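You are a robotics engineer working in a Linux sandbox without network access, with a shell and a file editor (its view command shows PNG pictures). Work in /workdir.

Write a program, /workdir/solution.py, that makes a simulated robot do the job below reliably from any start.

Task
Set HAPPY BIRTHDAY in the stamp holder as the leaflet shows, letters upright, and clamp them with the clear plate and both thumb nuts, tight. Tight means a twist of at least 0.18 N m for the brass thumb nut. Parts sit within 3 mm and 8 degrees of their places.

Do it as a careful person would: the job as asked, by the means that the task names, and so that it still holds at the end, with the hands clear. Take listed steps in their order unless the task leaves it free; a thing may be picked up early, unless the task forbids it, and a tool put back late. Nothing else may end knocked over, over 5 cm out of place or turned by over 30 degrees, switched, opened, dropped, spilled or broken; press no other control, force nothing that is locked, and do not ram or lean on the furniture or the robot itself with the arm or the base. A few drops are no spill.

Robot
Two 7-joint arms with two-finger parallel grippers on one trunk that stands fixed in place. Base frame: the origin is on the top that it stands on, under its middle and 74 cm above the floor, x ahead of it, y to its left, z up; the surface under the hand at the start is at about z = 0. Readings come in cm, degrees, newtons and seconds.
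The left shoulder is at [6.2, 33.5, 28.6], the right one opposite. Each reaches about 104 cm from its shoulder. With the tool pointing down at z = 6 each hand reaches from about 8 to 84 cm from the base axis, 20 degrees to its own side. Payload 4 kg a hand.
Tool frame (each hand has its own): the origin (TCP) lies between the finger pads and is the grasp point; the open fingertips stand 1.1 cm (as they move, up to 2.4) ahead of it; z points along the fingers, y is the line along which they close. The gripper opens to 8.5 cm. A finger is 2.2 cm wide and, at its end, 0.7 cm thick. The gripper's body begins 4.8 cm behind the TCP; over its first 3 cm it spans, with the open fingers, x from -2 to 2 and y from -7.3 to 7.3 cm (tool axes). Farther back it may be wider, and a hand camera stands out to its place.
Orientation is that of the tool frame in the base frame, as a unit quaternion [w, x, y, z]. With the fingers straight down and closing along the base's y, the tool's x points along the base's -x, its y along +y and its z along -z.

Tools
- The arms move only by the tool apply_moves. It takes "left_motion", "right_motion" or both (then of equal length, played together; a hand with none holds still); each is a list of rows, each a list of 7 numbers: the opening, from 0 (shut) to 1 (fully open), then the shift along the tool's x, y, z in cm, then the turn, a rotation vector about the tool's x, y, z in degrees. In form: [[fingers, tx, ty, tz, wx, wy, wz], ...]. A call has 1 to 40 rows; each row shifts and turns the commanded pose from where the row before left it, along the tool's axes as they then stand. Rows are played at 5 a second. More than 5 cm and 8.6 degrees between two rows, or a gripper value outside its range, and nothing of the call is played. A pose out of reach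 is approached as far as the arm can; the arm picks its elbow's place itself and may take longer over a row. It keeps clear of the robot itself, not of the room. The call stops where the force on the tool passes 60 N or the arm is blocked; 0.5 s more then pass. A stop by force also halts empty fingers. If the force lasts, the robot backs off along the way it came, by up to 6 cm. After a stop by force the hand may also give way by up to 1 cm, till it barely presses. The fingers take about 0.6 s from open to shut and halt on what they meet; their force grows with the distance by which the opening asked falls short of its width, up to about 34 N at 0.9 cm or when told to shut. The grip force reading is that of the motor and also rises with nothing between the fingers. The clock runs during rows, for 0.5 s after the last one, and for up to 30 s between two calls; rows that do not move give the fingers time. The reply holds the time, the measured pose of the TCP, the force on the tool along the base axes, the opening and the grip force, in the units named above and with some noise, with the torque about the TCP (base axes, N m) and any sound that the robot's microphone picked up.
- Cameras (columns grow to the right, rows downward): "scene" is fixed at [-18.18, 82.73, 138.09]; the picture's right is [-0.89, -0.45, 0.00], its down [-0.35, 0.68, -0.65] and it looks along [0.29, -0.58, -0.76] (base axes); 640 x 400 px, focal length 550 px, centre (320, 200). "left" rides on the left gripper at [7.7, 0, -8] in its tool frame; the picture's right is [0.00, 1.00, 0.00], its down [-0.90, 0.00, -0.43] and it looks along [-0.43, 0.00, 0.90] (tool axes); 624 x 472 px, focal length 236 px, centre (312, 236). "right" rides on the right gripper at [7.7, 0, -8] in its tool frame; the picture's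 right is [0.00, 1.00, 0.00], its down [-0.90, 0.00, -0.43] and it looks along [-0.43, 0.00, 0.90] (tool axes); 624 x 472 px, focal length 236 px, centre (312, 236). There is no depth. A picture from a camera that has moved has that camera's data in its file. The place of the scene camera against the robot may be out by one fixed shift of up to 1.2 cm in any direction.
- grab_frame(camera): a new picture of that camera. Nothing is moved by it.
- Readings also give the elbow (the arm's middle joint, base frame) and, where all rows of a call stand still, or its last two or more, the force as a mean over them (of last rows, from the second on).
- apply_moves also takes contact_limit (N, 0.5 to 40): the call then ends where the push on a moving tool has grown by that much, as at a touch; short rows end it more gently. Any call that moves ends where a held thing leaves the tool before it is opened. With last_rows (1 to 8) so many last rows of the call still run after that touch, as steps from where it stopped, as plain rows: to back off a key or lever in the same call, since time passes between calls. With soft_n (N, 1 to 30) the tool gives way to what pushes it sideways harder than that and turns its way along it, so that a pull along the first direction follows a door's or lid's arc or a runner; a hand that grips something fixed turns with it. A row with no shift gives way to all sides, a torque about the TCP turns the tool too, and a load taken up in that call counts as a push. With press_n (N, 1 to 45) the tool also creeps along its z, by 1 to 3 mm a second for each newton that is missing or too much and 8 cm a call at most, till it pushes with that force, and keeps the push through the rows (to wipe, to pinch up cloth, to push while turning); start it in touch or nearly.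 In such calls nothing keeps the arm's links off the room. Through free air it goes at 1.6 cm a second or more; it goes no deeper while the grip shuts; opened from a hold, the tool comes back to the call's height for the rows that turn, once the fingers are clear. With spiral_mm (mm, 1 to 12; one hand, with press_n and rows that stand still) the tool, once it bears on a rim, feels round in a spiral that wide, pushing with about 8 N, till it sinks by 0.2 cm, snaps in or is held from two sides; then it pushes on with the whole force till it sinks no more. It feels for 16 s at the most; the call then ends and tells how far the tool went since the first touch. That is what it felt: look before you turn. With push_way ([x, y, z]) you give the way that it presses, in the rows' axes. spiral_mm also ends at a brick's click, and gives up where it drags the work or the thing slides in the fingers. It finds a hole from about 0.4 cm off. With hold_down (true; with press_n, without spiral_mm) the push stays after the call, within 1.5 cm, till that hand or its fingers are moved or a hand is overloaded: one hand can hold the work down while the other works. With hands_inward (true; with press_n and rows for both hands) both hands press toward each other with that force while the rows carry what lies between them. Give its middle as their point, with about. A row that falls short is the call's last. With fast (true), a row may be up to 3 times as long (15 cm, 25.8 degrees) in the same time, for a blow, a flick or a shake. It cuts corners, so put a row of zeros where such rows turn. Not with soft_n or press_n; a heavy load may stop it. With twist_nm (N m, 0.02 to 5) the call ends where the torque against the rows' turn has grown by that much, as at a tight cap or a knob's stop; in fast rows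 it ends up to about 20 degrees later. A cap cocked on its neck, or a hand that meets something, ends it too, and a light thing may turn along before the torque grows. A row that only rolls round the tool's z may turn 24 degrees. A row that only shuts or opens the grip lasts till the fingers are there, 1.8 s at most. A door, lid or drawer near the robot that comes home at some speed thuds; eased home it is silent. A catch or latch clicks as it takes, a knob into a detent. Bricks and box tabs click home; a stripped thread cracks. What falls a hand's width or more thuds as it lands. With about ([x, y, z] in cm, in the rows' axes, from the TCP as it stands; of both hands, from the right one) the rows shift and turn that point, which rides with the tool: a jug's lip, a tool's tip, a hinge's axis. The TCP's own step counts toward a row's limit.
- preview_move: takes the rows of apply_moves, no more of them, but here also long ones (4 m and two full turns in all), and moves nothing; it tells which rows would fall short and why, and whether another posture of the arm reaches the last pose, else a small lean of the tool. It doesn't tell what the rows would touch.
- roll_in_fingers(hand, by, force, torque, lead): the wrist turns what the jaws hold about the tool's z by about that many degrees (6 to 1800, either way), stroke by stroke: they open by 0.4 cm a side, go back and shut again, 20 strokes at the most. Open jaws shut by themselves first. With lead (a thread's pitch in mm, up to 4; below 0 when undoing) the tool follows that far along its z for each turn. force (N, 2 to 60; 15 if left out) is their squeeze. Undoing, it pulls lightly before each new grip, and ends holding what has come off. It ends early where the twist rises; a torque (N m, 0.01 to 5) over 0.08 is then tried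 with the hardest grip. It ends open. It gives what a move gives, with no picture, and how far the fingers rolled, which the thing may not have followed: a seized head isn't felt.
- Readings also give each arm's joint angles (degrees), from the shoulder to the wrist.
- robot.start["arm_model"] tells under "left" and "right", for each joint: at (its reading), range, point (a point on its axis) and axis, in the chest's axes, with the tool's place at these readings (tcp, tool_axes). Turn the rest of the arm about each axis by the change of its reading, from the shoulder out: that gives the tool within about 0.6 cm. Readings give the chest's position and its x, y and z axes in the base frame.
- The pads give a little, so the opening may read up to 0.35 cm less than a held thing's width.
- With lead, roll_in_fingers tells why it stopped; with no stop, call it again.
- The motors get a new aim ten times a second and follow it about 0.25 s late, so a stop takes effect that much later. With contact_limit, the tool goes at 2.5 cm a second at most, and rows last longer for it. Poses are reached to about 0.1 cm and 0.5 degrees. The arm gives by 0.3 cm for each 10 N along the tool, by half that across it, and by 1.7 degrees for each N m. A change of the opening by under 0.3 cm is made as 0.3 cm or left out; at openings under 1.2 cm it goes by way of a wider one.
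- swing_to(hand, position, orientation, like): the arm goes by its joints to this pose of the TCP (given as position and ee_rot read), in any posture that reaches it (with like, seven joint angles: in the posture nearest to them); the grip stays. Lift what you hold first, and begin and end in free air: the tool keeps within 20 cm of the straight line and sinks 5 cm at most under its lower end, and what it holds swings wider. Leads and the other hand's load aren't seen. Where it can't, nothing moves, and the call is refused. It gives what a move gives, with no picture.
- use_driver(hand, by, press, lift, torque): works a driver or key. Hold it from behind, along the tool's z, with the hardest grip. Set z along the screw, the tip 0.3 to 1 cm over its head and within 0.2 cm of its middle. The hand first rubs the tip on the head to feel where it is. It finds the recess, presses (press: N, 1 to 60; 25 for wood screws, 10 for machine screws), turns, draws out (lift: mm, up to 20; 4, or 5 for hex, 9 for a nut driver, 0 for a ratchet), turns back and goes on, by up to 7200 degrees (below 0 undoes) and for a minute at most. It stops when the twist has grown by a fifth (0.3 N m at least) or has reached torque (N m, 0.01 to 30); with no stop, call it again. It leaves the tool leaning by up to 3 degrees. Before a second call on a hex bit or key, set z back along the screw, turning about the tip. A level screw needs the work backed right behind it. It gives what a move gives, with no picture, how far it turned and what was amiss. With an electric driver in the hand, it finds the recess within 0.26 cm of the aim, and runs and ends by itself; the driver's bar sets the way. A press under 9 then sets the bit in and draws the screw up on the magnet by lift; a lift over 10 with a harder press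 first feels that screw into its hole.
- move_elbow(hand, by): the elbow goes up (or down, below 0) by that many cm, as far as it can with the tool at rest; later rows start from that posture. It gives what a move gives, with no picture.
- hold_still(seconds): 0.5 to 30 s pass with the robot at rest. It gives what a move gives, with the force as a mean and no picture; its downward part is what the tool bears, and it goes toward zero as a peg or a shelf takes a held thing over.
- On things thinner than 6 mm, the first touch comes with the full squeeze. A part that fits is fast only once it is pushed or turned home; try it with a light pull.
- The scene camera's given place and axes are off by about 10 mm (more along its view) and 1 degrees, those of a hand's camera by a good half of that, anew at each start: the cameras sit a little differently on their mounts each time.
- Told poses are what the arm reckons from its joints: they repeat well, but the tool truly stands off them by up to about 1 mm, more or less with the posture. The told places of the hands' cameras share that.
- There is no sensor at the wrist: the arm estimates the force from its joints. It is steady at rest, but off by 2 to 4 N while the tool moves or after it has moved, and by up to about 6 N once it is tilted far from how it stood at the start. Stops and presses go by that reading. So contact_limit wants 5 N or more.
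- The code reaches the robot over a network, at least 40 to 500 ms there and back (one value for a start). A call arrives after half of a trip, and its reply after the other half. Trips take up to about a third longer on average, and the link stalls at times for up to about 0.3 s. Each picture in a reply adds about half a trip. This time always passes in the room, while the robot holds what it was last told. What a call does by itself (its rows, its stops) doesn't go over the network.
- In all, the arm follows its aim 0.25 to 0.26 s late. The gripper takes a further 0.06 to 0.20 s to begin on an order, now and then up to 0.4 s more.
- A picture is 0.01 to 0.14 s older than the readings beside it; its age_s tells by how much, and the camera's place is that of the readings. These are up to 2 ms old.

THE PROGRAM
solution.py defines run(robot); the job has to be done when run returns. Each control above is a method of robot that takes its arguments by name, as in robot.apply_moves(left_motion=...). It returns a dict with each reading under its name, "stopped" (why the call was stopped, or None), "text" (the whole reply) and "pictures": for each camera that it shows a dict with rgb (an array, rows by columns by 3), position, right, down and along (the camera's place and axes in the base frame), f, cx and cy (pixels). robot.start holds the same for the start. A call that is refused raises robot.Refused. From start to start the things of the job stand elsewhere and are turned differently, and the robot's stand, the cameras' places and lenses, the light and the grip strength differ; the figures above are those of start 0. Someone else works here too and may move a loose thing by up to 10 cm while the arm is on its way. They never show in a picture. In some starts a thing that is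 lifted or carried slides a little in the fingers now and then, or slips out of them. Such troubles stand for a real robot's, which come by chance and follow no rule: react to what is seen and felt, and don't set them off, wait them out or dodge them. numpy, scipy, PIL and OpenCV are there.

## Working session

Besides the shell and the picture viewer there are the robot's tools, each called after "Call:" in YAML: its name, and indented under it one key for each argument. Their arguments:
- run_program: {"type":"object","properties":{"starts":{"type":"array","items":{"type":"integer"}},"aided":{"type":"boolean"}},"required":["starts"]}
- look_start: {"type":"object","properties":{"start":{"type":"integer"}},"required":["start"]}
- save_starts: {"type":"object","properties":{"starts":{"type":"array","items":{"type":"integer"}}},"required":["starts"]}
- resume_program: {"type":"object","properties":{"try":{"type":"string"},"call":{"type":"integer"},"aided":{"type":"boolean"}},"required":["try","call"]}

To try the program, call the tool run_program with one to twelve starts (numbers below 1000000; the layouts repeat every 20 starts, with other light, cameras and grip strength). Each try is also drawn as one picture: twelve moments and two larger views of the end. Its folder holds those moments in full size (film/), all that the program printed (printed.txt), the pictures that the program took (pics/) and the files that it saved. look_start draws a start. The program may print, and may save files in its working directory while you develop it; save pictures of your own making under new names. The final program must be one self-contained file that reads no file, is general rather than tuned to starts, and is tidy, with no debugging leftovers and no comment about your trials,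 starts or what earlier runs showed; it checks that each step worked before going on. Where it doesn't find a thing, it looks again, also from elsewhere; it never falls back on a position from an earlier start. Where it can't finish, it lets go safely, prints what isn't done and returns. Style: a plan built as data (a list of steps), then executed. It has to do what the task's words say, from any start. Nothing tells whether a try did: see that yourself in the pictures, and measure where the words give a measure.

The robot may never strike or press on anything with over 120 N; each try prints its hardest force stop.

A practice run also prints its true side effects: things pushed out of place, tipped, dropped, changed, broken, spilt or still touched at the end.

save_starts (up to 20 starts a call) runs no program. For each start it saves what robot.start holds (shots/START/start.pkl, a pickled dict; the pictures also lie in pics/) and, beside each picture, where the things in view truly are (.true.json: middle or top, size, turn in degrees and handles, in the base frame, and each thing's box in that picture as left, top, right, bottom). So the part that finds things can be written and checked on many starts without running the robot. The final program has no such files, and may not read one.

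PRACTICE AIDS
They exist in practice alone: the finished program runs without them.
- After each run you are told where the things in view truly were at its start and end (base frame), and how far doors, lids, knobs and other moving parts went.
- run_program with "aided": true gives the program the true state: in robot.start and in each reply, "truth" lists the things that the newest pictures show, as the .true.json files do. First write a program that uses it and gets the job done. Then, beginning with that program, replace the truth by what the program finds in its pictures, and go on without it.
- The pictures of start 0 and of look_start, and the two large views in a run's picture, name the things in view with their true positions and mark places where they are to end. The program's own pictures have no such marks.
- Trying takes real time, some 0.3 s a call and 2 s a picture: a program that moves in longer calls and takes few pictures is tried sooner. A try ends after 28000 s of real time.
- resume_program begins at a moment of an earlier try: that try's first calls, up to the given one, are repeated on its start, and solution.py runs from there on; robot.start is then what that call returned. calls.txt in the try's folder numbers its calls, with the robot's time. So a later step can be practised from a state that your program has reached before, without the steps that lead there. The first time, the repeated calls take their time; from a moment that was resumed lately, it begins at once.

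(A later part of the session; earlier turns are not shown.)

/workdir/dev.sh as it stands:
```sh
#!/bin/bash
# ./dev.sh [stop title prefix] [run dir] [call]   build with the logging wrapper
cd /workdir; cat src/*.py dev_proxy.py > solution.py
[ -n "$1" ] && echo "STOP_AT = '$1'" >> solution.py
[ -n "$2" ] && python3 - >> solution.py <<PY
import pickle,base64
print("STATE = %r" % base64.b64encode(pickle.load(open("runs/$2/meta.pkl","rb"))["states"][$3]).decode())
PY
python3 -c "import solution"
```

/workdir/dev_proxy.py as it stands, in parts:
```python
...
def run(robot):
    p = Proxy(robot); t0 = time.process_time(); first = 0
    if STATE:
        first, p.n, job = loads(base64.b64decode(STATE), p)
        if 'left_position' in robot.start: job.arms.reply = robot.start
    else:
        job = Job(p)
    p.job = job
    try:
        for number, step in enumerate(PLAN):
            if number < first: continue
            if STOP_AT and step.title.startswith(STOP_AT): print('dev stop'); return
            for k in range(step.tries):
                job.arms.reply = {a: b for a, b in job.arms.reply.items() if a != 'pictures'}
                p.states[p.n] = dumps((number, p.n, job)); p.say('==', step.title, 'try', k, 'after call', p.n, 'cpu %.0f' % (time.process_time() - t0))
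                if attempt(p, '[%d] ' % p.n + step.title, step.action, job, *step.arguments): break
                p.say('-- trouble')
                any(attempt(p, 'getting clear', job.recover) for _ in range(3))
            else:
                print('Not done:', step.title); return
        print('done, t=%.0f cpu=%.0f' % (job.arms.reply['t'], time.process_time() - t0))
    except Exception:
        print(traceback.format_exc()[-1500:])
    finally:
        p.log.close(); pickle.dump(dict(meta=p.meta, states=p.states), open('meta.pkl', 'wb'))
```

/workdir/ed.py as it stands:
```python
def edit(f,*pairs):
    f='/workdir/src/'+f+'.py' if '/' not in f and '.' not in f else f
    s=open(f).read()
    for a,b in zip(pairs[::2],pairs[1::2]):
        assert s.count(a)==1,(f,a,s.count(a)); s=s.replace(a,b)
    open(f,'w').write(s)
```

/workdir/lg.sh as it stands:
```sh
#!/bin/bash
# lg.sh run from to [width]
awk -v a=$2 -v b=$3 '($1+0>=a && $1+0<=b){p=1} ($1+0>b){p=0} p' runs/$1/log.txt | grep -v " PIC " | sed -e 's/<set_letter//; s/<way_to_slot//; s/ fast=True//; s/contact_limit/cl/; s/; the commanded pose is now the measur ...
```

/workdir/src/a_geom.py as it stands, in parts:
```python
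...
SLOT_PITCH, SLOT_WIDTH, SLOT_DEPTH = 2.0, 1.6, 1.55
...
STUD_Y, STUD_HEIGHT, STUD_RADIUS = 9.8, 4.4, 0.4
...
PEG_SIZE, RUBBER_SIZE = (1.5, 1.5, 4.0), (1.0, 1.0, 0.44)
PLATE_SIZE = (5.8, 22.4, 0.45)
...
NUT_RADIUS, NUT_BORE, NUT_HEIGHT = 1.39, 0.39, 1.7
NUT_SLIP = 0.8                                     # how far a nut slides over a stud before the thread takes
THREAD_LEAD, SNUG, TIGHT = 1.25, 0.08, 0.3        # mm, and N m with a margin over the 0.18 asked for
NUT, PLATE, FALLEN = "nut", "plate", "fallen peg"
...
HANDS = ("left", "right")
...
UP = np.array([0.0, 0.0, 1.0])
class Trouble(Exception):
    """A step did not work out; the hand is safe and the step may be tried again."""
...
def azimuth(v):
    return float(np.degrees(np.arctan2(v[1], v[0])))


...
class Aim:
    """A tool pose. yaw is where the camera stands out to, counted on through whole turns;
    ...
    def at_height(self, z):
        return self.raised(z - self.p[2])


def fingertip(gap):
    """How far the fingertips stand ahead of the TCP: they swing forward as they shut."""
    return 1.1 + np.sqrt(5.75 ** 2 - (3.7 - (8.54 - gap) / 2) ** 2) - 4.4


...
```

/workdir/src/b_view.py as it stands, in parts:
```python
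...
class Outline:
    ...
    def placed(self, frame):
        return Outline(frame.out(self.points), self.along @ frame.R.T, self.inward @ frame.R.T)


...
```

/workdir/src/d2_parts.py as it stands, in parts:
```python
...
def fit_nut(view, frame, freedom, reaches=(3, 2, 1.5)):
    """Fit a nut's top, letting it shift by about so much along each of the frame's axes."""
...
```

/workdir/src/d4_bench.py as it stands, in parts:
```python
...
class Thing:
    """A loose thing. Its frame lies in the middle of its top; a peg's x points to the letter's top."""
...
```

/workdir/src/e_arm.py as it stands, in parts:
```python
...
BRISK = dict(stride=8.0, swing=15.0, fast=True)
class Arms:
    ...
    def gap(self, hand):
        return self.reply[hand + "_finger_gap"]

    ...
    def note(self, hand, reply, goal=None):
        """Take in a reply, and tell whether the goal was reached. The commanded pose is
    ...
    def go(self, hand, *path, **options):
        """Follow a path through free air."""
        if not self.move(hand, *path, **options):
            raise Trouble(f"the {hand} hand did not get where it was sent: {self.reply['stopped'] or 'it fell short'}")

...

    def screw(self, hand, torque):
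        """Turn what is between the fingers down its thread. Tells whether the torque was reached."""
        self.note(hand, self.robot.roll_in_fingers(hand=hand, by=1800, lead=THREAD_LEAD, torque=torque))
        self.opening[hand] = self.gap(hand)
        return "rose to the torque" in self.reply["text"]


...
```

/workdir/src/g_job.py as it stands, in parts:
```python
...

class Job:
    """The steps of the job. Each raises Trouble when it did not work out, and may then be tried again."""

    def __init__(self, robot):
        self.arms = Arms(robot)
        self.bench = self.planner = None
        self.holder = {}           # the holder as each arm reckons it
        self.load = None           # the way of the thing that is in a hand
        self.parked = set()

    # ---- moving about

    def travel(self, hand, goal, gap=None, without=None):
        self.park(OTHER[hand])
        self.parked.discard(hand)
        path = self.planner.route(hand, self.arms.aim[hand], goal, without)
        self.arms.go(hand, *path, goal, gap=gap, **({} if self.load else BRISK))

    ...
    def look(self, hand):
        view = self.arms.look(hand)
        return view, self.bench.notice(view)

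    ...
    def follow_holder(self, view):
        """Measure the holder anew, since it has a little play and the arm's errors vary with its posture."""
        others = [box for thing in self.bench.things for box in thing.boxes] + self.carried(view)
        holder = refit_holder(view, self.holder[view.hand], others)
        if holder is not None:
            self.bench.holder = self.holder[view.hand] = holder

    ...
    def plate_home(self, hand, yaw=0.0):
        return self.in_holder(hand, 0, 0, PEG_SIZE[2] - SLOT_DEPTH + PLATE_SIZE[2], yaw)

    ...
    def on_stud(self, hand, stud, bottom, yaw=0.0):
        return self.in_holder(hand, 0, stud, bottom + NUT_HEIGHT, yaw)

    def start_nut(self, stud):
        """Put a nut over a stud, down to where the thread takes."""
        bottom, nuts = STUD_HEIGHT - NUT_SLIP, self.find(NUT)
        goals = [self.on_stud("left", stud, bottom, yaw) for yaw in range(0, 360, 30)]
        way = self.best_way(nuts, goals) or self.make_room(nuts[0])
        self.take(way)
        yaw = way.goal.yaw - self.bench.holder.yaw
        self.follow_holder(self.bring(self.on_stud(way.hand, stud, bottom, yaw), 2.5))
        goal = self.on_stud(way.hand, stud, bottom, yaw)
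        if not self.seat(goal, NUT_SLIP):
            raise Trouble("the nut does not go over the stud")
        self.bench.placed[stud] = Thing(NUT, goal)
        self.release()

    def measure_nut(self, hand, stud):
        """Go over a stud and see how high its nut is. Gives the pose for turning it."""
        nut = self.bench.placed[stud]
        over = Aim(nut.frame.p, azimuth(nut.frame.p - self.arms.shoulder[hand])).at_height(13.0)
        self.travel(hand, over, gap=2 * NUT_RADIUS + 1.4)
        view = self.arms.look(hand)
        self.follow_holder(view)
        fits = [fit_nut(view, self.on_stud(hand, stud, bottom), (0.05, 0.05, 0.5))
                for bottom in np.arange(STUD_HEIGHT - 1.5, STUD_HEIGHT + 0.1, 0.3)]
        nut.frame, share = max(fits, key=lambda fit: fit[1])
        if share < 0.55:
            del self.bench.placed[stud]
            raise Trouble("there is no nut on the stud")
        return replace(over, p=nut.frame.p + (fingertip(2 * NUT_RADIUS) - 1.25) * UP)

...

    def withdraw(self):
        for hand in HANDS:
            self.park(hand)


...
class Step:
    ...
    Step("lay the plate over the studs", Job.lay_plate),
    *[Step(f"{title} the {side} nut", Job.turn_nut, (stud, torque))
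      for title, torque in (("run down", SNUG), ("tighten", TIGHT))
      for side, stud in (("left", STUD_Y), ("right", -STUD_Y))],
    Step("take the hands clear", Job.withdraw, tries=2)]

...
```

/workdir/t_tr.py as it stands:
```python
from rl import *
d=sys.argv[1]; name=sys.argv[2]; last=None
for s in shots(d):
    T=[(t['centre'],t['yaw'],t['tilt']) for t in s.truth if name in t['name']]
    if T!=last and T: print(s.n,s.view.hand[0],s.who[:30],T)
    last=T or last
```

```bash
cd /workdir && grep dict_keys runs/007_start0/printed.txt | head -1; grep -n "roll_in" runs/007_start0/calls.txt | cut -c1-200
./lg.sh 013_start11 84 116 210
```

```text
dict_keys(['stopped', 'text', 't', 'left_position', 'left_ee_rot', 'left_ft_force', 'left_mean force', 'left_moment', 'left_finger_gap', 'left_gripper_force', 'left_joint angles', 'left_elbow', 'right_position', 'right_ee_rot', 'right_ft_force', 'right_mean force', 'right_moment', 'right_finger_gap', 'right_gripper_force', 'right_joint angles', 'right_elbow', 'chest position', 'chest axes', 'fingers rolled', 'strokes', 'truth', 'pictures'])
30:30 98.2 s roll_in_fingers
32:32 159.1 s roll_in_fingers
34:34 224.3 s roll_in_fingers
36:36 235.9 s roll_in_fingers
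38:38 247.4 s roll_in_fingers
84 t98.8 mv take right=6 cl=9 -> [37.47, -38.59, 6.22] y49.6 l10.0 r0.1 g2.59 F [0.1, -0.9, -0.4]  J 9 31 16 124 0 32 55
85 t99.9 mv grip<take right=1 -> [37.47, -38.58, 6.25] y49.6 l9.9 r0.2 g1.51 F [-0.1, -0.9, 0.1]  J 9 30 16 124 0 32 55
86 t101.3 mv take right=3 cl=20 -> [37.48, -38.63, 8.36] y49.7 l9.9 r0.0 g1.51 F [0.1, 1.0, -1.3]  J 10 28 16 123 1 36 54
87 t105.0 mv travel<bring right=15 -> [24.06, -0.2, 10.92] y90.0 l10.1 r0.2 g1.51 F [0.0, -0.8, -0.8]  J 63 31 -3 108 7 51 20
89 t109.2 mv lower<seat right=13 cl=7 -> [23.98, -0.2, 6.41] y89.9 l10.0 r0.2 g1.48 F [-0.4, -0.3, -0.5] STOP 13: touch J 63 36 -2 110 8 44 19
90 t110.5 mv grip<release right=1 -> [24.06, -0.27, 6.41] y89.9 l10.0 r0.2 g2.59 F [0.2, -0.6, -1.1]  J 63 36 -2 110 8 44 19
91 t112.1 mv release right=5 -> [24.02, -0.26, 10.51] y89.9 l10.0 r0.2 g2.59 F [-0.1, -1.6, -1.0]  J 62 31 -3 108 7 50 20
== set letter 3, P try 0 after call 92 cpu 9
94 t115.6 mv travel<take right=11 -> [26.68, -34.54, 10.8] y38.6 l20.0 r-0.3 g2.59 F [0.1, 0.1, -0.6]  J 25 21 19 132 6 44 28
96 t118.7 mv take right=6 cl=9 -> [26.71, -34.51, 5.93] y38.6 l20.0 r-0.3 g2.59 F [-0.4, -0.7, 0.5]  J 23 30 17 135 4 33 28
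97 t120.1 mv grip<take right=1 -> [26.71, -34.51, 5.94] y38.6 l19.9 r-0.3 g1.51 F [-0.4, -0.6, 0.5]  J 23 30 17 135 4 33 28
98 t121.6 mv take right=3 cl=20 -> [26.73, -34.5, 8.0] y38.6 l20.0 r0.2 g1.51 F [-0.5, -1.0, -0.7]  J 23 26 18 134 4 38 29
99 t127.1 mv travel<bring right=24 -> [23.95, -2.94, 10.69] y-89.8 l20.1 r0.1 g1.51 F [-0.2, 1.3, -0.6]  J 59 19 15 138 -64 21 -75
101 t131.1 mv lower<seat right=13 cl=7 -> [23.94, -2.91, 6.04] y-89.8 l20.1 r0.1 g1.51 F [-1.4, 0.3, 0.7] STOP 13: touch J 54 28 8 140 -99 18 -40
102 t132.5 mv grip<release right=1 -> [23.94, -2.92, 6.03] y-89.8 l20.1 r0.1 g2.59 F [-1.2, 0.3, -0.3]  J 54 28 8 140 -99 18 -40
103 t134.4 mv release right=6 -> [23.94, -2.83, 10.87] y-89.8 l20.1 r0.1 g2.59 F [1.1, 0.4, -1.6]  J 58 18 14 137 -63 20 -77
== set letter 4, P try 0 after call 104 cpu 10
105 t139.9 mv park<inspect<stand_up<find right=23 -> [39.0, -39.97, 16.14] y69.9 l-0.1 r0.1 g2.59 F [-0.4, -1.2, -1.3]  J -3 16 11 119 -4 46 87
107 t142.0 mv travel<inspect<stand_up<find left=7 -> [26.36, 11.56, 12.08] y-127.1 l0.2 r-0.3 g8.53 F [-0.1, 0.7, -0.3]  J 46 16 -1 129 1 35 80
110 t145.6 mv travel<inspect<stand_up<find left=12 -> [26.41, 11.59, 11.99] y-47.4 l0.2 r-0.3 g8.53 F [1.0, 1.4, 0.1]  J 58 17 15 130 -8 35 10
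113 t149.1 mv travel<inspect<stand_up<find left=12 -> [26.43, 11.59, 11.97] y32.8 l-0.0 r-0.3 g8.53 F [0.2, 0.0, -0.2]  J 72 18 32 130 -16 35 -61
115 t154.7 mv park<take<stand_up<find left=19 -> [39.01, 35.96, 16.21] y-69.8 l0.0 r-0.2 g8.53 F [0.1, -0.5, -0.7]  J 15 15 25 120 -9 46 85
116 preview right can_follow<take<stand_up<find right hand would fall short: row 9 (row 9: the arm would meet the robot's body; short by 6.2 cm and 38.0 degrees; another posture of the arm reaches the last pose
-- trouble
== set letter 4, P try 1 after call 116 cpu 12
```

```bash
cd /workdir && cat ed.py && python3 - <<'E'
from ed import edit
edit('a_geom','''NUT_SLIP = 0.8                                     # how far a nut slides over a stud before the thread takes
THREAD_LEAD, SNUG, TIGHT = 1.25, 0.08, 0.3        # mm, and N m with a margin over the 0.18 asked for''',
'''NUT_SLIP = 0.78                                    # how far a nut slides over a stud before the thread takes
THREAD_LEAD = 0.125
NUT_TURNS = (STUD_HEIGHT - NUT_SLIP - (PEG_SIZE[2] - SLOT_DEPTH + PLATE_SIZE[2])) / THREAD_LEAD
SNUG, TIGHT = 0.08, 0.3                            # N m, the latter with a margin over the 0.18 asked for''')
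edit('e_arm','''    def screw(self, hand, torque):
        """Turn what is between the fingers down its thread. Tells whether the torque was reached."""
        self.note(hand, self.robot.roll_in_fingers(hand=hand, by=1800, lead=THREAD_LEAD, torque=torque))
        self.opening[hand] = self.gap(hand)
        return "rose to the torque" in self.reply["text"]
''','''    def screw(self, hand, angle, torque):
        """Turn what is between the fingers down its thread. Gives the angle made, and whether it took the torque."""
        self.note(hand, self.robot.roll_in_fingers(hand=hand, by=angle, lead=10 * THREAD_LEAD, torque=torque))
        self.opening[hand] = self.gap(hand)
        return self.reply["fingers rolled"], "rose to the torque" in self.reply["text"]
''')
s=open('src/g_job.py').read()
a=s.index('    def measure_nut('); b=s.index('    def withdraw(')
s=s[:a]+'''    def see_nut(self, hand, stud):
        """How high the nut on a stud stands over its seat on the plate."""
        view = self.arms.look(hand)
        self.follow_holder(view)
        fits = [fit_nut(view, self.on_stud(hand, stud, bottom), (0.05, 0.05, 0.5))
                for bottom in np.arange(STUD_HEIGHT - 1.5, STUD_HEIGHT + 0.1, 0.3)]
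        frame, share = max(fits, key=lambda fit: fit[1])
        if share < 0.55:
            del self.bench.placed[stud]
            raise Trouble("there is no nut on the stud")
        self.bench.placed[stud].frame = frame
        return frame.p[2] - NUT_HEIGHT - self.plate_home(hand).p[2]

    def turn_nut(self, stud, turns, torque=SNUG):
        """Turn a nut until it has made so many turns in all or takes the torque. Tells whether it took it."""
        if stud not in self.bench.placed:
            self.start_nut(stud)
        arms, place = self.arms, self.bench.placed[stud].frame.p
        starts = {hand: Aim(place, azimuth(place - arms.shoulder[hand]) + STROKE / 2) for hand in HANDS}
        hand = min(HANDS, key=lambda hand: abs(np.linalg.norm(place - arms.shoulder[hand]) - 45))
        over = starts[hand].at_height(13.0)
        self.travel(hand, over, gap=2 * NUT_RADIUS + 1.4)
        print("seen", self.see_nut(hand, stud), self.turns[stud])
        nut = self.on_stud(hand, stud, STUD_HEIGHT - NUT_SLIP - THREAD_LEAD * min(self.turns[stud], NUT_TURNS))
        aim = replace(over, p=nut.p + (fingertip(2 * NUT_RADIUS) - 1.25) * UP)
        arms.go(hand, aim.at_height(over.p[2]), aim, stride=0.8, contact_limit=9)
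        taken = False
        while not taken and self.turns[stud] < turns - 0.05:
            arms.go(hand, replace(aim, p=arms.aim[hand].p), **BRISK)
            angle, taken = arms.screw(hand, min(STROKE, 360 * (turns - self.turns[stud])), torque)
            self.turns[stud] += max(angle, 1.0) / 360
        arms.go(hand, arms.aim[hand].at_height(over.p[2]), stride=1.5)
        print("seen", self.see_nut(hand, stud), self.turns[stud], taken)
        return taken

    def tighten_nut(self, stud, torque):
        if not self.turn_nut(stud, max(self.turns[stud], NUT_TURNS) + 1, torque):
            raise Trouble("the nut does not take the torque")

'''+s[b:]
s=s.replace('''        self.parked = set()
''','''        self.parked = set()
        self.turns = {STUD_Y: 0.0, -STUD_Y: 0.0}          # how far the nut on each stud has been turned
''')
s=s.replace('''        self.bench.placed[stud] = Thing(NUT, goal)
''','''        self.bench.placed[stud], self.turns[stud] = Thing(NUT, goal), 0.0
''')
a=s.index('    *[Step(f"{title} the {side} nut"'); b=s.index('    Step("take the hands clear"')
s=s[:a]+'''    # The studs stand beyond the pegs, so one nut alone would lever the plate off the other stud.
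    Step("start the left nut", Job.turn_nut, (STUD_Y, NUT_TURNS / 2)),
    Step("run the right nut down to just over the plate", Job.turn_nut, (-STUD_Y, NUT_TURNS - 0.5)),
    Step("run the left nut down onto the plate", Job.tighten_nut, (STUD_Y, SNUG)),
    Step("tighten the right nut", Job.tighten_nut, (-STUD_Y, TIGHT)),
    Step("tighten the left nut", Job.tighten_nut, (STUD_Y, TIGHT)),
    Step("try the right nut again", Job.tighten_nut, (-STUD_Y, TIGHT)),
'''+s[b:]
s=s.replace('''class Job:
''','''STROKE = 200.0                                     # how far the wrist turns a nut with one grip


class Job:
''',1)
open('src/g_job.py','w').write(s)
edit_s=open('dev_proxy.py').read()
edit_s=edit_s.replace("        if 'left_position' in robot.start:","        job.__dict__.setdefault('turns', {STUD_Y: 0.0, -STUD_Y: 0.0})\n        if 'left_position' in robot.start:")
open('dev_proxy.py','w').write(edit_s)
E
./dev.sh "" 013_start3 262; sed -n 260,264p runs/013_start3/calls.txt
```

```text
def edit(f,*pairs):
    f='/workdir/src/'+f+'.py' if '/' not in f and '.' not in f else f
    s=open(f).read()
    for a,b in zip(pairs[::2],pairs[1::2]):
        assert s.count(a)==1,(f,a,s.count(a)); s=s.replace(a,b)
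    open(f,'w').write(s)
260 472.1 s apply_moves
261 473.6 s apply_moves
262 475.2 s apply_moves
263 476.3 s preview_move
264 479.2 s apply_moves
```

Call:
resume_program:
  try: "013_start3"
  call: 262
  aided: true

```text
start 3: the program ran to its end; ended at 1791 s after 788 calls; force stops 0; side effects: none; picture: runs/014_start3/film.png
truly, at the start (base frame, cm): letter h peg middle [31.6, 21.3, 3.5], turned -99.0 degrees; letter a peg middle [35.4, -27.7, 3.5], turned -155.0 degrees; letter p peg middle [38.7, 17.6, 3.5], turned 127.0 degrees; letter p peg middle [36.5, -22.0, 3.5], turned -14.0 degrees; letter y peg middle [24.9, 30.4, 3.5], turned 84.0 degrees; letter b peg middle [28.0, 8.6, 3.5], turned -89.0 degrees; letter i peg middle [43.1, 25.1, 3.5], turned -115.0 degrees; letter r peg middle [35.9, -6.8, 3.5], turned -37.0 degrees; letter t peg middle [39.5, 22.5, 3.5], turned -99.0 degrees; letter h peg middle [25.9, -28.5, 3.5], turned -164.0 degrees; letter d peg middle [43.0, 16.4, 3.5], turned -75.0 degrees; letter a peg middle [40.4, 8.3, 3.5], turned 34.0 degrees; letter y peg middle [26.3, -5.6, 3.5], turned 33.0 degrees; clamp plate middle [33.5, 8.0, 4.0], turned -90.0 degrees; brass thumb nut middle [26.4, 23.0, 2.4], turned -117.0 degrees; brass thumb nut middle [39.7, 4.1, 2.4], turned 4.0 degrees
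truly, at the end (base frame, cm): letter h peg middle [23.8, 12.0, 3.6], turned -90.0 degrees; letter y peg middle [20.0, 0.9, 3.6], turned -90.0 degrees; letter b peg middle [20.0, 14.9, 3.6], turned -90.0 degrees; letter i peg middle [20.1, 13.0, 3.6], turned -90.0 degrees; letter r peg middle [20.0, 11.0, 3.6], turned -90.0 degrees; letter t peg middle [20.0, 8.9, 3.6], turned -90.0 degrees; letter h peg middle [20.0, 6.9, 3.6], turned -90.0 degrees; letter d peg middle [20.0, 4.9, 3.6], turned -90.0 degrees; letter a peg middle [20.1, 2.9, 3.6], turned -90.0 degrees; clamp plate middle [21.9, 7.9, 7.2], turned -90.0 degrees; brass thumb nut middle [21.9, -1.8, 7.0], turned -54.0 degrees; brass thumb nut middle [22.0, 17.8, 6.9], turned -85.0 degrees; letter e peg middle [22.5, 34.2, 3.7], turned -90.0 degrees; letter n peg middle [22.5, -22.8, 3.7], turned -90.0 degrees; letter k peg middle [29.5, -13.6, 3.7], turned -90.0 degrees; label feeder middle [36.1, 84.0, 3.8], turned -90.0 degrees
seen 0.7058411618595111 0.0
seen 0.38432248090930177 2.8805555555555555 False
seen 0.7286185142756016 0.0
seen 0.06304775471092228 5.26111111111111 False
seen 0.35154879854495125 2.8805555555555555
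seen -0.10098637314906433 6.219444444444443 True
seen 0.07526953918551627 5.26111111111111
seen -0.028480605284754823 5.866666666666665 True
[359] tighten the left nut: there is no nut on the stud
[362] tighten the left nut: no nut is in sight
[457] tighten the left nut: no nut is in sight
[555] tighten the left nut: no nut is in sight
[655] tighten the left nut: no nut is in sight
[756] tighten the left nut: no nut is in sight
[854] tighten the left nut: no nut is in sight
[952] tighten the left nut: no nut is in sight
Not done: tighten the left nut
```

```bash
cd /workdir && ./lg.sh 014_start3 274 362 200 | sed -e 's/<turn_nut//; s/<tighten_nut//; s/roll_in_fingers screw/ROLL/; s/the twist at the wrist rose to the torque asked for/TORQUE/; s/lead=1.25//' | grep -v "mv turn_nut.*fast"; python3 t_tr.py 014_start3 nut | head -14;  python3 t_tr.py 014_start3 plate | head
```

```text
274 t498.4 mv release<start_nut right=4 -> [21.89, 17.81, 12.99] y30.1 l-0.1 r0.1 g4.01 F [1.9, -0.7, -1.2]  J 78 40 9 84 -7 57 -37
275 t502.7 mv travel right=17 -> [21.91, 17.69, 12.96] y172.5 l0.1 r-0.2 g4.01 F [2.5, -0.2, 0.2]  J 57 43 -28 83 22 59 83
277 t505.8 mv turn_nut right=6 cl=9 -> [21.82, 17.71, 9.66] y172.5 l0.1 r-0.2 g4.01 F [1.7, 0.0, 1.5]  J 57 45 -27 85 23 55 82
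278 t506.8 mv turn_nut right=1 -> [21.85, 17.72, 9.68] y173.0 l-0.2 r0.1 g4.01 F [1.1, -0.3, 0.8]  J 57 46 -27 85 23 56 83
279 t517.5 ROLL by=200.0  torque=0.08 -> [21.92, 17.78, 9.56] y-27.4 l-0.1 r0.0 g4.11 F [2.7, 0.4, 0.9] fingers rolled: 200.0 | strokes: 2 J 82 43 17 86 -14 54 -89
280 t521.6 mv turn_nut right=16 -> [21.94, 17.74, 9.52] y173.3 l-0.0 r-0.1 g4.11 F [1.4, -0.8, 1.3]  J 52 48 -36 85 31 58 77
281 t531.3 ROLL by=200.0  torque=0.08 -> [21.84, 17.81, 9.59] y-27.3 l0.1 r-0.1 g4.22 F [2.9, -1.5, 1.4] fingers rolled: 200.0 | strokes: 2 J 80 42 13 86 -11 53 -91
282 t535.4 mv turn_nut right=16 -> [21.82, 17.8, 9.51] y173.3 l0.1 r-0.2 g4.22 F [0.7, -0.7, 1.3]  J 51 49 -39 85 34 58 75
283 t545.4 ROLL by=200.0  torque=0.08 -> [21.9, 17.77, 9.45] y-27.3 l0.1 r-0.1 g3.91 F [1.8, -1.0, 0.8] fingers rolled: 200.0 | strokes: 2 J 80 43 12 86 -10 53 -91
284 t549.5 mv turn_nut right=16 -> [21.92, 17.69, 9.47] y173.2 l0.1 r-0.1 g3.91 F [2.1, -1.4, 0.4]  J 51 49 -40 85 35 59 74
285 t560.5 ROLL by=200.0  torque=0.08 -> [21.84, 17.8, 9.42] y-26.9 l-0.1 r0.1 g4.22 F [2.1, -1.3, 0.1] fingers rolled: 200.0 | strokes: 2 J 80 42 12 86 -10 52 -92
286 t564.6 mv turn_nut right=16 -> [21.86, 17.8, 9.46] y173.0 l0.1 r-0.0 g4.22 F [1.6, 0.0, -0.2]  J 51 49 -40 84 35 59 74
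287 t574.6 ROLL by=200.0  torque=0.08 -> [21.9, 17.76, 9.35] y-27.5 l0.1 r0.2 g4.08 F [1.9, -0.6, 0.4] fingers rolled: 200.0 | strokes: 2 J 79 42 12 86 -10 52 -92
288 t578.7 mv turn_nut right=16 -> [21.98, 17.71, 9.39] y173.1 l0.1 r0.2 g4.08 F [3.9, -0.9, -0.4]  J 51 50 -40 84 35 59 74
289 t584.8 ROLL by=36.8  torque=0.08 -> [21.94, 17.73, 9.39] y136.0 l-0.0 r0.3 g4.22 F [2.4, -0.4, -0.5] fingers rolled: 37.0 | strokes: 1 J 55 47 -31 84 27 56 43
290 t586.2 mv turn_nut right=3 -> [21.89, 17.67, 12.94] y136.0 l-0.2 r0.2 g4.22 F [2.2, -1.7, 1.5]  J 54 44 -32 82 25 61 44
== run the right nut down to just over the plate try 0 after call 291 cpu 2
293 t591.3 mv travel<take<start_nut right=14 -> [26.28, 22.93, 7.68] y30.0 l0.1 r-0.2 g3.88 F [2.2, -0.7, 0.1]  J 68 51 -5 70 5 59 -43
295 t594.5 mv take<start_nut right=5 cl=9 -> [26.38, 22.99, 4.21] y30.0 l0.1 r-0.2 g3.88 F [2.8, 0.4, 0.4]  J 68 54 -5 71 5 55 -43
296 t596.0 mv grip<take<start_nut right=1 -> [26.38, 23.01, 4.26] y30.0 l-0.1 r-0.1 g2.72 F [2.4, 0.4, 0.4]  J 68 54 -5 71 5 55 -43
297 t597.6 mv take<start_nut right=3 cl=20 -> [26.4, 22.99, 6.25] y30.0 l-0.1 r-0.1 g2.72 F [1.7, 0.3, -0.5]  J 67 52 -5 71 5 57 -43
298 t601.3 mv travel<bring<start_nut right=13 -> [22.12, -1.89, 12.01] y30.1 l-0.2 r-0.1 g2.72 F [2.1, 0.1, -0.5]  J 57 22 -7 120 4 38 -37
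300 t604.3 mv lower<seat<start_nut right=9 cl=7 -> [21.85, -1.99, 10.34] y30.1 l-0.2 r-0.1 g2.72 F [2.1, -0.9, 0.5] STOP 5: touch J 58 24 -6 122 5 35 -38
301 t607.9 mv feel<seat<start_nut right=3 press_n=8 spiral_mm=3 push_way=[-0.0, -0.0, 1.0] -> [21.93, -1.87, 9.4] y30.1 l-0.3 r0.1 g2.58 F [2.8, -0.7, 1.0] the right tool went since the first
302 t609.1 mv grip<release<start_nut right=1 -> [21.93, -1.87, 9.4] y30.1 l-0.3 r0.1 g4.01 F [2.5, -0.7, 0.6]  J 58 25 -6 122 5 33 -38
303 t610.8 mv release<start_nut right=4 -> [21.95, -1.91, 12.81] y30.1 l-0.3 r0.1 g4.01 F [2.5, 0.8, 0.7]  J 57 21 -7 120 4 39 -37
304 t614.5 mv park<travel right=14 -> [39.18, -29.91, 16.21] y70.0 l0.0 r-0.3 g4.01 F [1.8, 0.0, -0.5]  J 1 15 -5 120 2 45 63
305 t619.9 mv travel left=22 -> [21.87, -1.91, 13.06] y34.4 l-0.1 r0.1 g4.25 F [0.9, 1.2, 0.3]  J 59 24 -9 113 6 43 -106
307 t622.8 mv turn_nut left=6 cl=9 -> [21.98, -1.84, 9.65] y34.4 l-0.1 r0.1 g4.25 F [0.1, -0.3, 0.0]  J 59 28 -8 115 7 37 -106
308 t623.9 mv turn_nut left=1 -> [21.99, -1.85, 9.69] y34.4 l-0.1 r0.1 g4.25 F [0.2, -0.3, -0.1]  J 59 28 -8 115 7 37 -106
309 t633.9 ROLL by=200.0  torque=0.08 -> [21.97, -1.87, 9.61] y-165.7 l-0.0 r0.2 g3.91 F [0.1, 0.6, 0.0] fingers rolled: 200.0 | strokes: 2 J 30 39 -52 114 42 47 59
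310 t637.8 mv turn_nut left=15 -> [21.97, -1.89, 9.61] y34.9 l0.1 r0.0 g3.91 F [0.9, 0.3, 0.1]  J 68 28 4 116 -4 37 -96
311 t647.9 ROLL by=200.0  torque=0.08 -> [21.98, -1.83, 9.56] y-165.4 l0.2 r0.3 g4.22 F [0.0, 0.1, -0.2] fingers rolled: 200.0 | strokes: 2 J 33 37 -47 115 39 45 62
312 t651.8 mv turn_nut left=15 -> [21.92, -1.77, 9.49] y34.8 l0.2 r0.2 g4.22 F [1.9, -0.5, 0.6]  J 71 28 8 116 -7 37 -93
313 t662.8 ROLL by=200.0  torque=0.08 -> [21.92, -1.87, 9.42] y-165.6 l0.0 r-0.1 g4.05 F [0.6, -0.2, 0.2] fingers rolled: 200.0 | strokes: 2 J 34 37 -46 114 38 45 64
314 t666.7 mv turn_nut left=15 -> [21.85, -1.77, 9.45] y34.7 l0.1 r-0.1 g4.05 F [0.6, -0.4, 0.3]  J 72 28 10 116 -8 36 -92
315 t676.7 ROLL by=200.0  torque=0.08 -> [21.94, -1.85, 9.42] y-165.5 l-0.2 r-0.1 g4.22 F [1.4, -0.8, 0.2] fingers rolled: 200.0 | strokes: 2 J 34 37 -46 114 37 45 6
316 t680.6 mv turn_nut left=15 -> [21.89, -1.83, 9.45] y35.0 l0.1 r0.1 g4.22 F [0.7, 0.0, -0.4]  J 73 28 10 116 -8 37 -92
317 t690.7 ROLL by=200.0  torque=0.08 -> [21.99, -1.84, 9.32] y-165.4 l-0.0 r0.1 g4.05 F [0.1, -0.2, 0.2] fingers rolled: 200.0 | strokes: 2 J 34 37 -45 115 38 44 64
318 t694.6 mv turn_nut left=15 -> [21.95, -1.8, 9.36] y34.8 l-0.0 r0.1 g4.05 F [0.3, -0.9, 0.7]  J 73 28 10 116 -8 36 -92
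319 t704.6 ROLL by=200.0  torque=0.08 -> [21.9, -1.88, 9.29] y-165.6 l0.1 r-0.1 g4.22 F [0.7, -0.5, -0.5] fingers rolled: 200.0 | strokes: 2 J 34 37 -45 115 38 44 64
320 t708.6 mv turn_nut left=15 -> [21.91, -1.87, 9.29] y34.7 l0.2 r0.1 g4.22 F [0.9, -0.7, 1.2]  J 73 28 10 116 -9 36 -91
321 t718.7 ROLL by=200.0  torque=0.08 -> [21.95, -1.85, 9.24] y-165.5 l0.0 r0.0 g4.05 F [1.3, -0.2, 0.2] fingers rolled: 200.0 | strokes: 2 J 34 37 -45 115 38 44 64
322 t722.6 mv turn_nut left=15 -> [21.97, -1.85, 9.27] y34.7 l0.0 r-0.1 g4.05 F [1.1, 0.3, 0.3]  J 73 28 11 116 -9 36 -91
323 t732.7 ROLL by=200.0  torque=0.08 -> [21.87, -1.87, 9.17] y-165.6 l0.0 r-0.1 g4.22 F [0.4, 0.2, 0.2] fingers rolled: 200.0 | strokes: 2 J 34 37 -45 115 38 44 64
324 t736.5 mv turn_nut left=15 -> [21.9, -1.86, 9.2] y35.2 l0.2 r-0.3 g4.22 F [1.2, -0.2, 0.2]  J 73 28 11 117 -9 36 -91
325 t747.7 ROLL by=200.0  torque=0.08 -> [21.98, -1.85, 9.11] y-165.3 l0.1 r0.0 g4.05 F [0.9, -1.1, 0.4] fingers rolled: 200.0 | strokes: 2 J 34 37 -44 115 38 44 64
326 t751.6 mv turn_nut left=15 -> [21.99, -1.8, 9.05] y34.9 l0.3 r-0.0 g4.05 F [0.8, -0.7, 0.8]  J 73 28 11 116 -9 36 -90
327 t759.1 ROLL by=93.6  torque=0.08 -> [21.95, -1.87, 9.03] y-59.1 l-0.2 r-0.1 g4.22 F [-0.1, -0.7, -0.2] fingers rolled: 94.0 | strokes: 2 J 54 30 -15 116 12 36 -1
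328 t760.6 mv turn_nut left=3 -> [21.86, -1.85, 13.06] y-59.1 l-0.2 r-0.1 g4.22 F [0.7, -1.0, 1.7]  J 52 25 -17 113 10 43 -16
== run the left nut down onto the plate try 0 after call 329 cpu 4
330 t765.2 mv park<travel left=15 -> [39.13, 45.91, 16.28] y-69.9 l0.2 r0.0 g4.22 F [0.9, 0.5, 0.8]  J -23 18 -2 116 1 47 90
331 t768.3 mv travel right=11 -> [21.84, 17.74, 13.08] y172.8 l-0.0 r-0.2 g4.32 F [2.6, 0.5, -0.8]  J 54 44 -33 83 26 61 81
333 t771.5 mv turn_nut right=6 cl=9 -> [21.88, 17.69, 9.29] y172.8 l-0.0 r-0.2 g4.32 F [3.5, 1.3, 1.1]  J 55 47 -32 85 28 56 79
334 t772.6 mv turn_nut right=1 -> [21.88, 17.7, 9.29] y172.8 l-0.0 r-0.2 g4.32 F [3.5, 1.3, 1.1]  J 55 47 -32 85 28 56 79
335 t782.6 ROLL by=200.0  torque=0.08 -> [21.98, 17.72, 9.24] y-27.5 l-0.0 r-0.1 g4.11 F [1.7, -1.8, 0.0] fingers rolled: 200.0 | strokes: 2 J 81 43 15 8
336 t786.7 mv turn_nut right=16 -> [22.07, 17.66, 9.18] y173.5 l0.1 r0.1 g4.11 F [1.3, 0.4, -0.1]  J 51 49 -38 85 33 58 76
337 t796.5 ROLL by=200.0  torque=0.08 -> [21.93, 17.77, 9.14] y-26.9 l0.2 r-0.1 g4.22 F [1.4, -0.5, 0.9] fingers rolled: 200.0 | strokes: 2 J 80 43 14 86
338 t800.6 mv turn_nut right=16 -> [21.91, 17.78, 9.16] y172.9 l0.2 r-0.0 g4.22 F [3.0, 0.4, -2.2]  J 52 49 -38 84 34 58 74
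339 t810.6 ROLL by=200.0  torque=0.08 -> [22.04, 17.76, 9.09] y-27.3 l-0.1 r0.0 g3.91 F [1.4, -0.6, -0.3] fingers rolled: 200.0 | strokes: 2 J 80 43 13 8
340 t814.7 mv turn_nut right=16 -> [21.99, 17.71, 9.16] y173.0 l0.2 r-0.1 g3.91 F [1.9, -1.1, -0.2]  J 51 49 -39 85 34 58 74
341 t824.7 ROLL by=200.0  torque=0.08 -> [21.88, 17.8, 9.03] y-27.1 l-0.1 r-0.1 g4.22 F [2.0, 1.0, 1.1] fingers rolled: 200.0 | strokes: 2 J 80 43 13 86 
342 t828.9 mv turn_nut right=16 -> [21.86, 17.81, 9.04] y172.7 l-0.0 r-0.3 g4.22 F [2.7, 0.8, -0.9]  J 51 50 -40 85 35 58 74
343 t839.9 ROLL by=200.0  torque=0.08 -> [21.99, 17.76, 8.98] y-27.3 l0.1 r0.1 g4.05 F [2.8, -0.4, -1.0] fingers rolled: 200.0 | strokes: 2 J 80 43 12 86
344 t844.0 mv turn_nut right=16 -> [21.98, 17.72, 9.05] y173.1 l0.2 r-0.0 g4.05 F [4.2, -0.3, -0.3]  J 51 50 -40 85 35 58 74
345 t855.0 ROLL by=200.0  torque=0.08 -> [21.92, 17.76, 8.98] y-27.0 l-0.1 r0.0 g4.22 F [2.4, -1.5, -0.8] fingers rolled: 200.0 | strokes: 2 J 80 43 12 8
346 t859.1 mv turn_nut right=16 -> [21.97, 17.77, 8.95] y172.7 l0.1 r-0.2 g4.22 F [1.6, -1.1, -0.3]  J 51 50 -40 85 35 58 74
347 t870.9 ROLL by=196.6  torque=0.08 -> [21.9, 17.76, 8.97] y160.4 l0.1 r-0.1 g4.05 F [1.7, -1.3, -1.1] fingers rolled: 2.0 | strokes: 2 | stopped: the 
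348 t872.4 mv turn_nut right=3 -> [21.94, 17.77, 12.98] y160.4 l-0.0 r-0.2 g4.05 F [0.9, -0.9, -1.7]  J 51 46 -38 82 30 62 65
== tighten the right nut try 0 after call 349 cpu 5
350 t876.3 mv park<travel right=12 -> [38.9, -30.18, 16.21] y69.6 l0.0 r0.2 g4.05 F [1.6, 0.4, -0.7]  J -10 16 -18 119 7 46 58
351 t881.6 mv travel left=22 -> [21.9, -1.81, 12.95] y34.4 l0.2 r0.3 g4.22 F [0.1, 0.0, -0.1]  J 62 24 -4 113 2 43 -102
353 t884.9 mv turn_nut left=6 cl=9 -> [21.87, -1.83, 9.03] y34.3 l0.2 r0.3 g4.22 F [1.2, 0.1, 0.7]  J 63 29 -3 116 2 36 -102
354 t886.0 mv turn_nut left=1 -> [21.88, -1.84, 9.08] y34.3 l0.1 r0.1 g4.22 F [1.3, 0.2, 0.8]  J 63 29 -3 116 2 36 -102
355 t897.0 ROLL by=200.0  torque=0.3 -> [21.9, -1.86, 9.04] y-165.5 l0.2 r0.0 g4.25 F [-0.2, -0.3, 0.7] fingers rolled: 200.0 | strokes: 2 J 32 39 -49 11
356 t900.9 mv turn_nut left=15 -> [21.92, -1.89, 8.99] y34.6 l0.2 r0.1 g4.25 F [1.1, 0.3, -0.2]  J 70 28 7 116 -6 36 -94
357 t913.8 ROLL by=200.0  torque=0.3 -> [21.89, -1.85, 8.97] y13.8 l0.3 r0.0 g4.25 F [0.3, 0.1, 0.2] fingers rolled: 18.0 | strokes: 2 | stopped: the twi
358 t915.2 mv turn_nut left=3 -> [21.88, -1.85, 13.02] y13.8 l0.3 r0.0 g4.25 F [1.0, 0.5, 0.4]  J 66 24 1 113 -1 43 -78
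== tighten the left nut try 0 after call 359 cpu 5
360 t921.0 mv park<travel left=21 -> [39.22, 45.88, 16.29] y-69.8 l0.0 r0.0 g4.25 F [1.1, 0.3, -0.3]  J -17 17 5 116 -2 47 93
361 t924.1 mv travel right=11 -> [21.83, 17.69, 12.93] y172.7 l0.4 r0.1 g4.05 F [1.8, -0.9, -1.4]  J 50 47 -42 82 34 64 75
-- trouble
== tighten the left nut try 1 after call 362 cpu 6
265 r look<look<take<start_nut<turn_ [([26.4, 23.0, 2.4], -117.0, 0), ([39.7, 4.1, 2.4], 4.0, 0)]
270 r look<bring<start_nut<turn_nut [([26.4, 23.0, 2.4], -117.0, 0), ([21.8, 17.7, 10.1], 6.0, 0)]
276 r look<see_nut<turn_nut [([26.4, 23.0, 2.4], -117.0, 0), ([21.9, 17.8, 7.7], 6.0, 0)]
291 r look<see_nut<turn_nut [([26.4, 23.0, 2.4], -117.0, 0), ([21.9, 17.8, 7.3], 52.0, 0)]
299 r look<bring<start_nut<turn_nut [([22.2, -1.9, 10.1], -117.0, 0), ([21.9, 17.8, 7.3], 52.0, 0)]
306 l look<see_nut<turn_nut [([22.0, -1.8, 7.7], -126.0, 0), ([22.0, 17.8, 7.3], 52.0, 0)]
329 l look<see_nut<turn_nut [([21.9, -1.8, 7.0], 124.0, 0), ([22.0, 17.8, 7.3], 51.0, 0)]
349 r look<see_nut<turn_nut<tighten_ [([21.9, -1.8, 7.0], 124.0, 0), ([22.0, 17.8, 6.9], -85.0, 0)]
359 l look<see_nut<turn_nut<tighten_ [([21.9, -1.8, 7.0], -54.0, 0), ([22.0, 17.8, 6.9], -85.0, 0)]
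265 r look<look<take<start_nut<turn_ [([22.0, 7.9, 7.3], -90.0, 0)]
276 r look<see_nut<turn_nut [([21.9, 7.9, 7.3], -90.0, 0)]
359 l look<see_nut<turn_nut<tighten_ [([21.9, 7.9, 7.2], -90.0, 0)]
```

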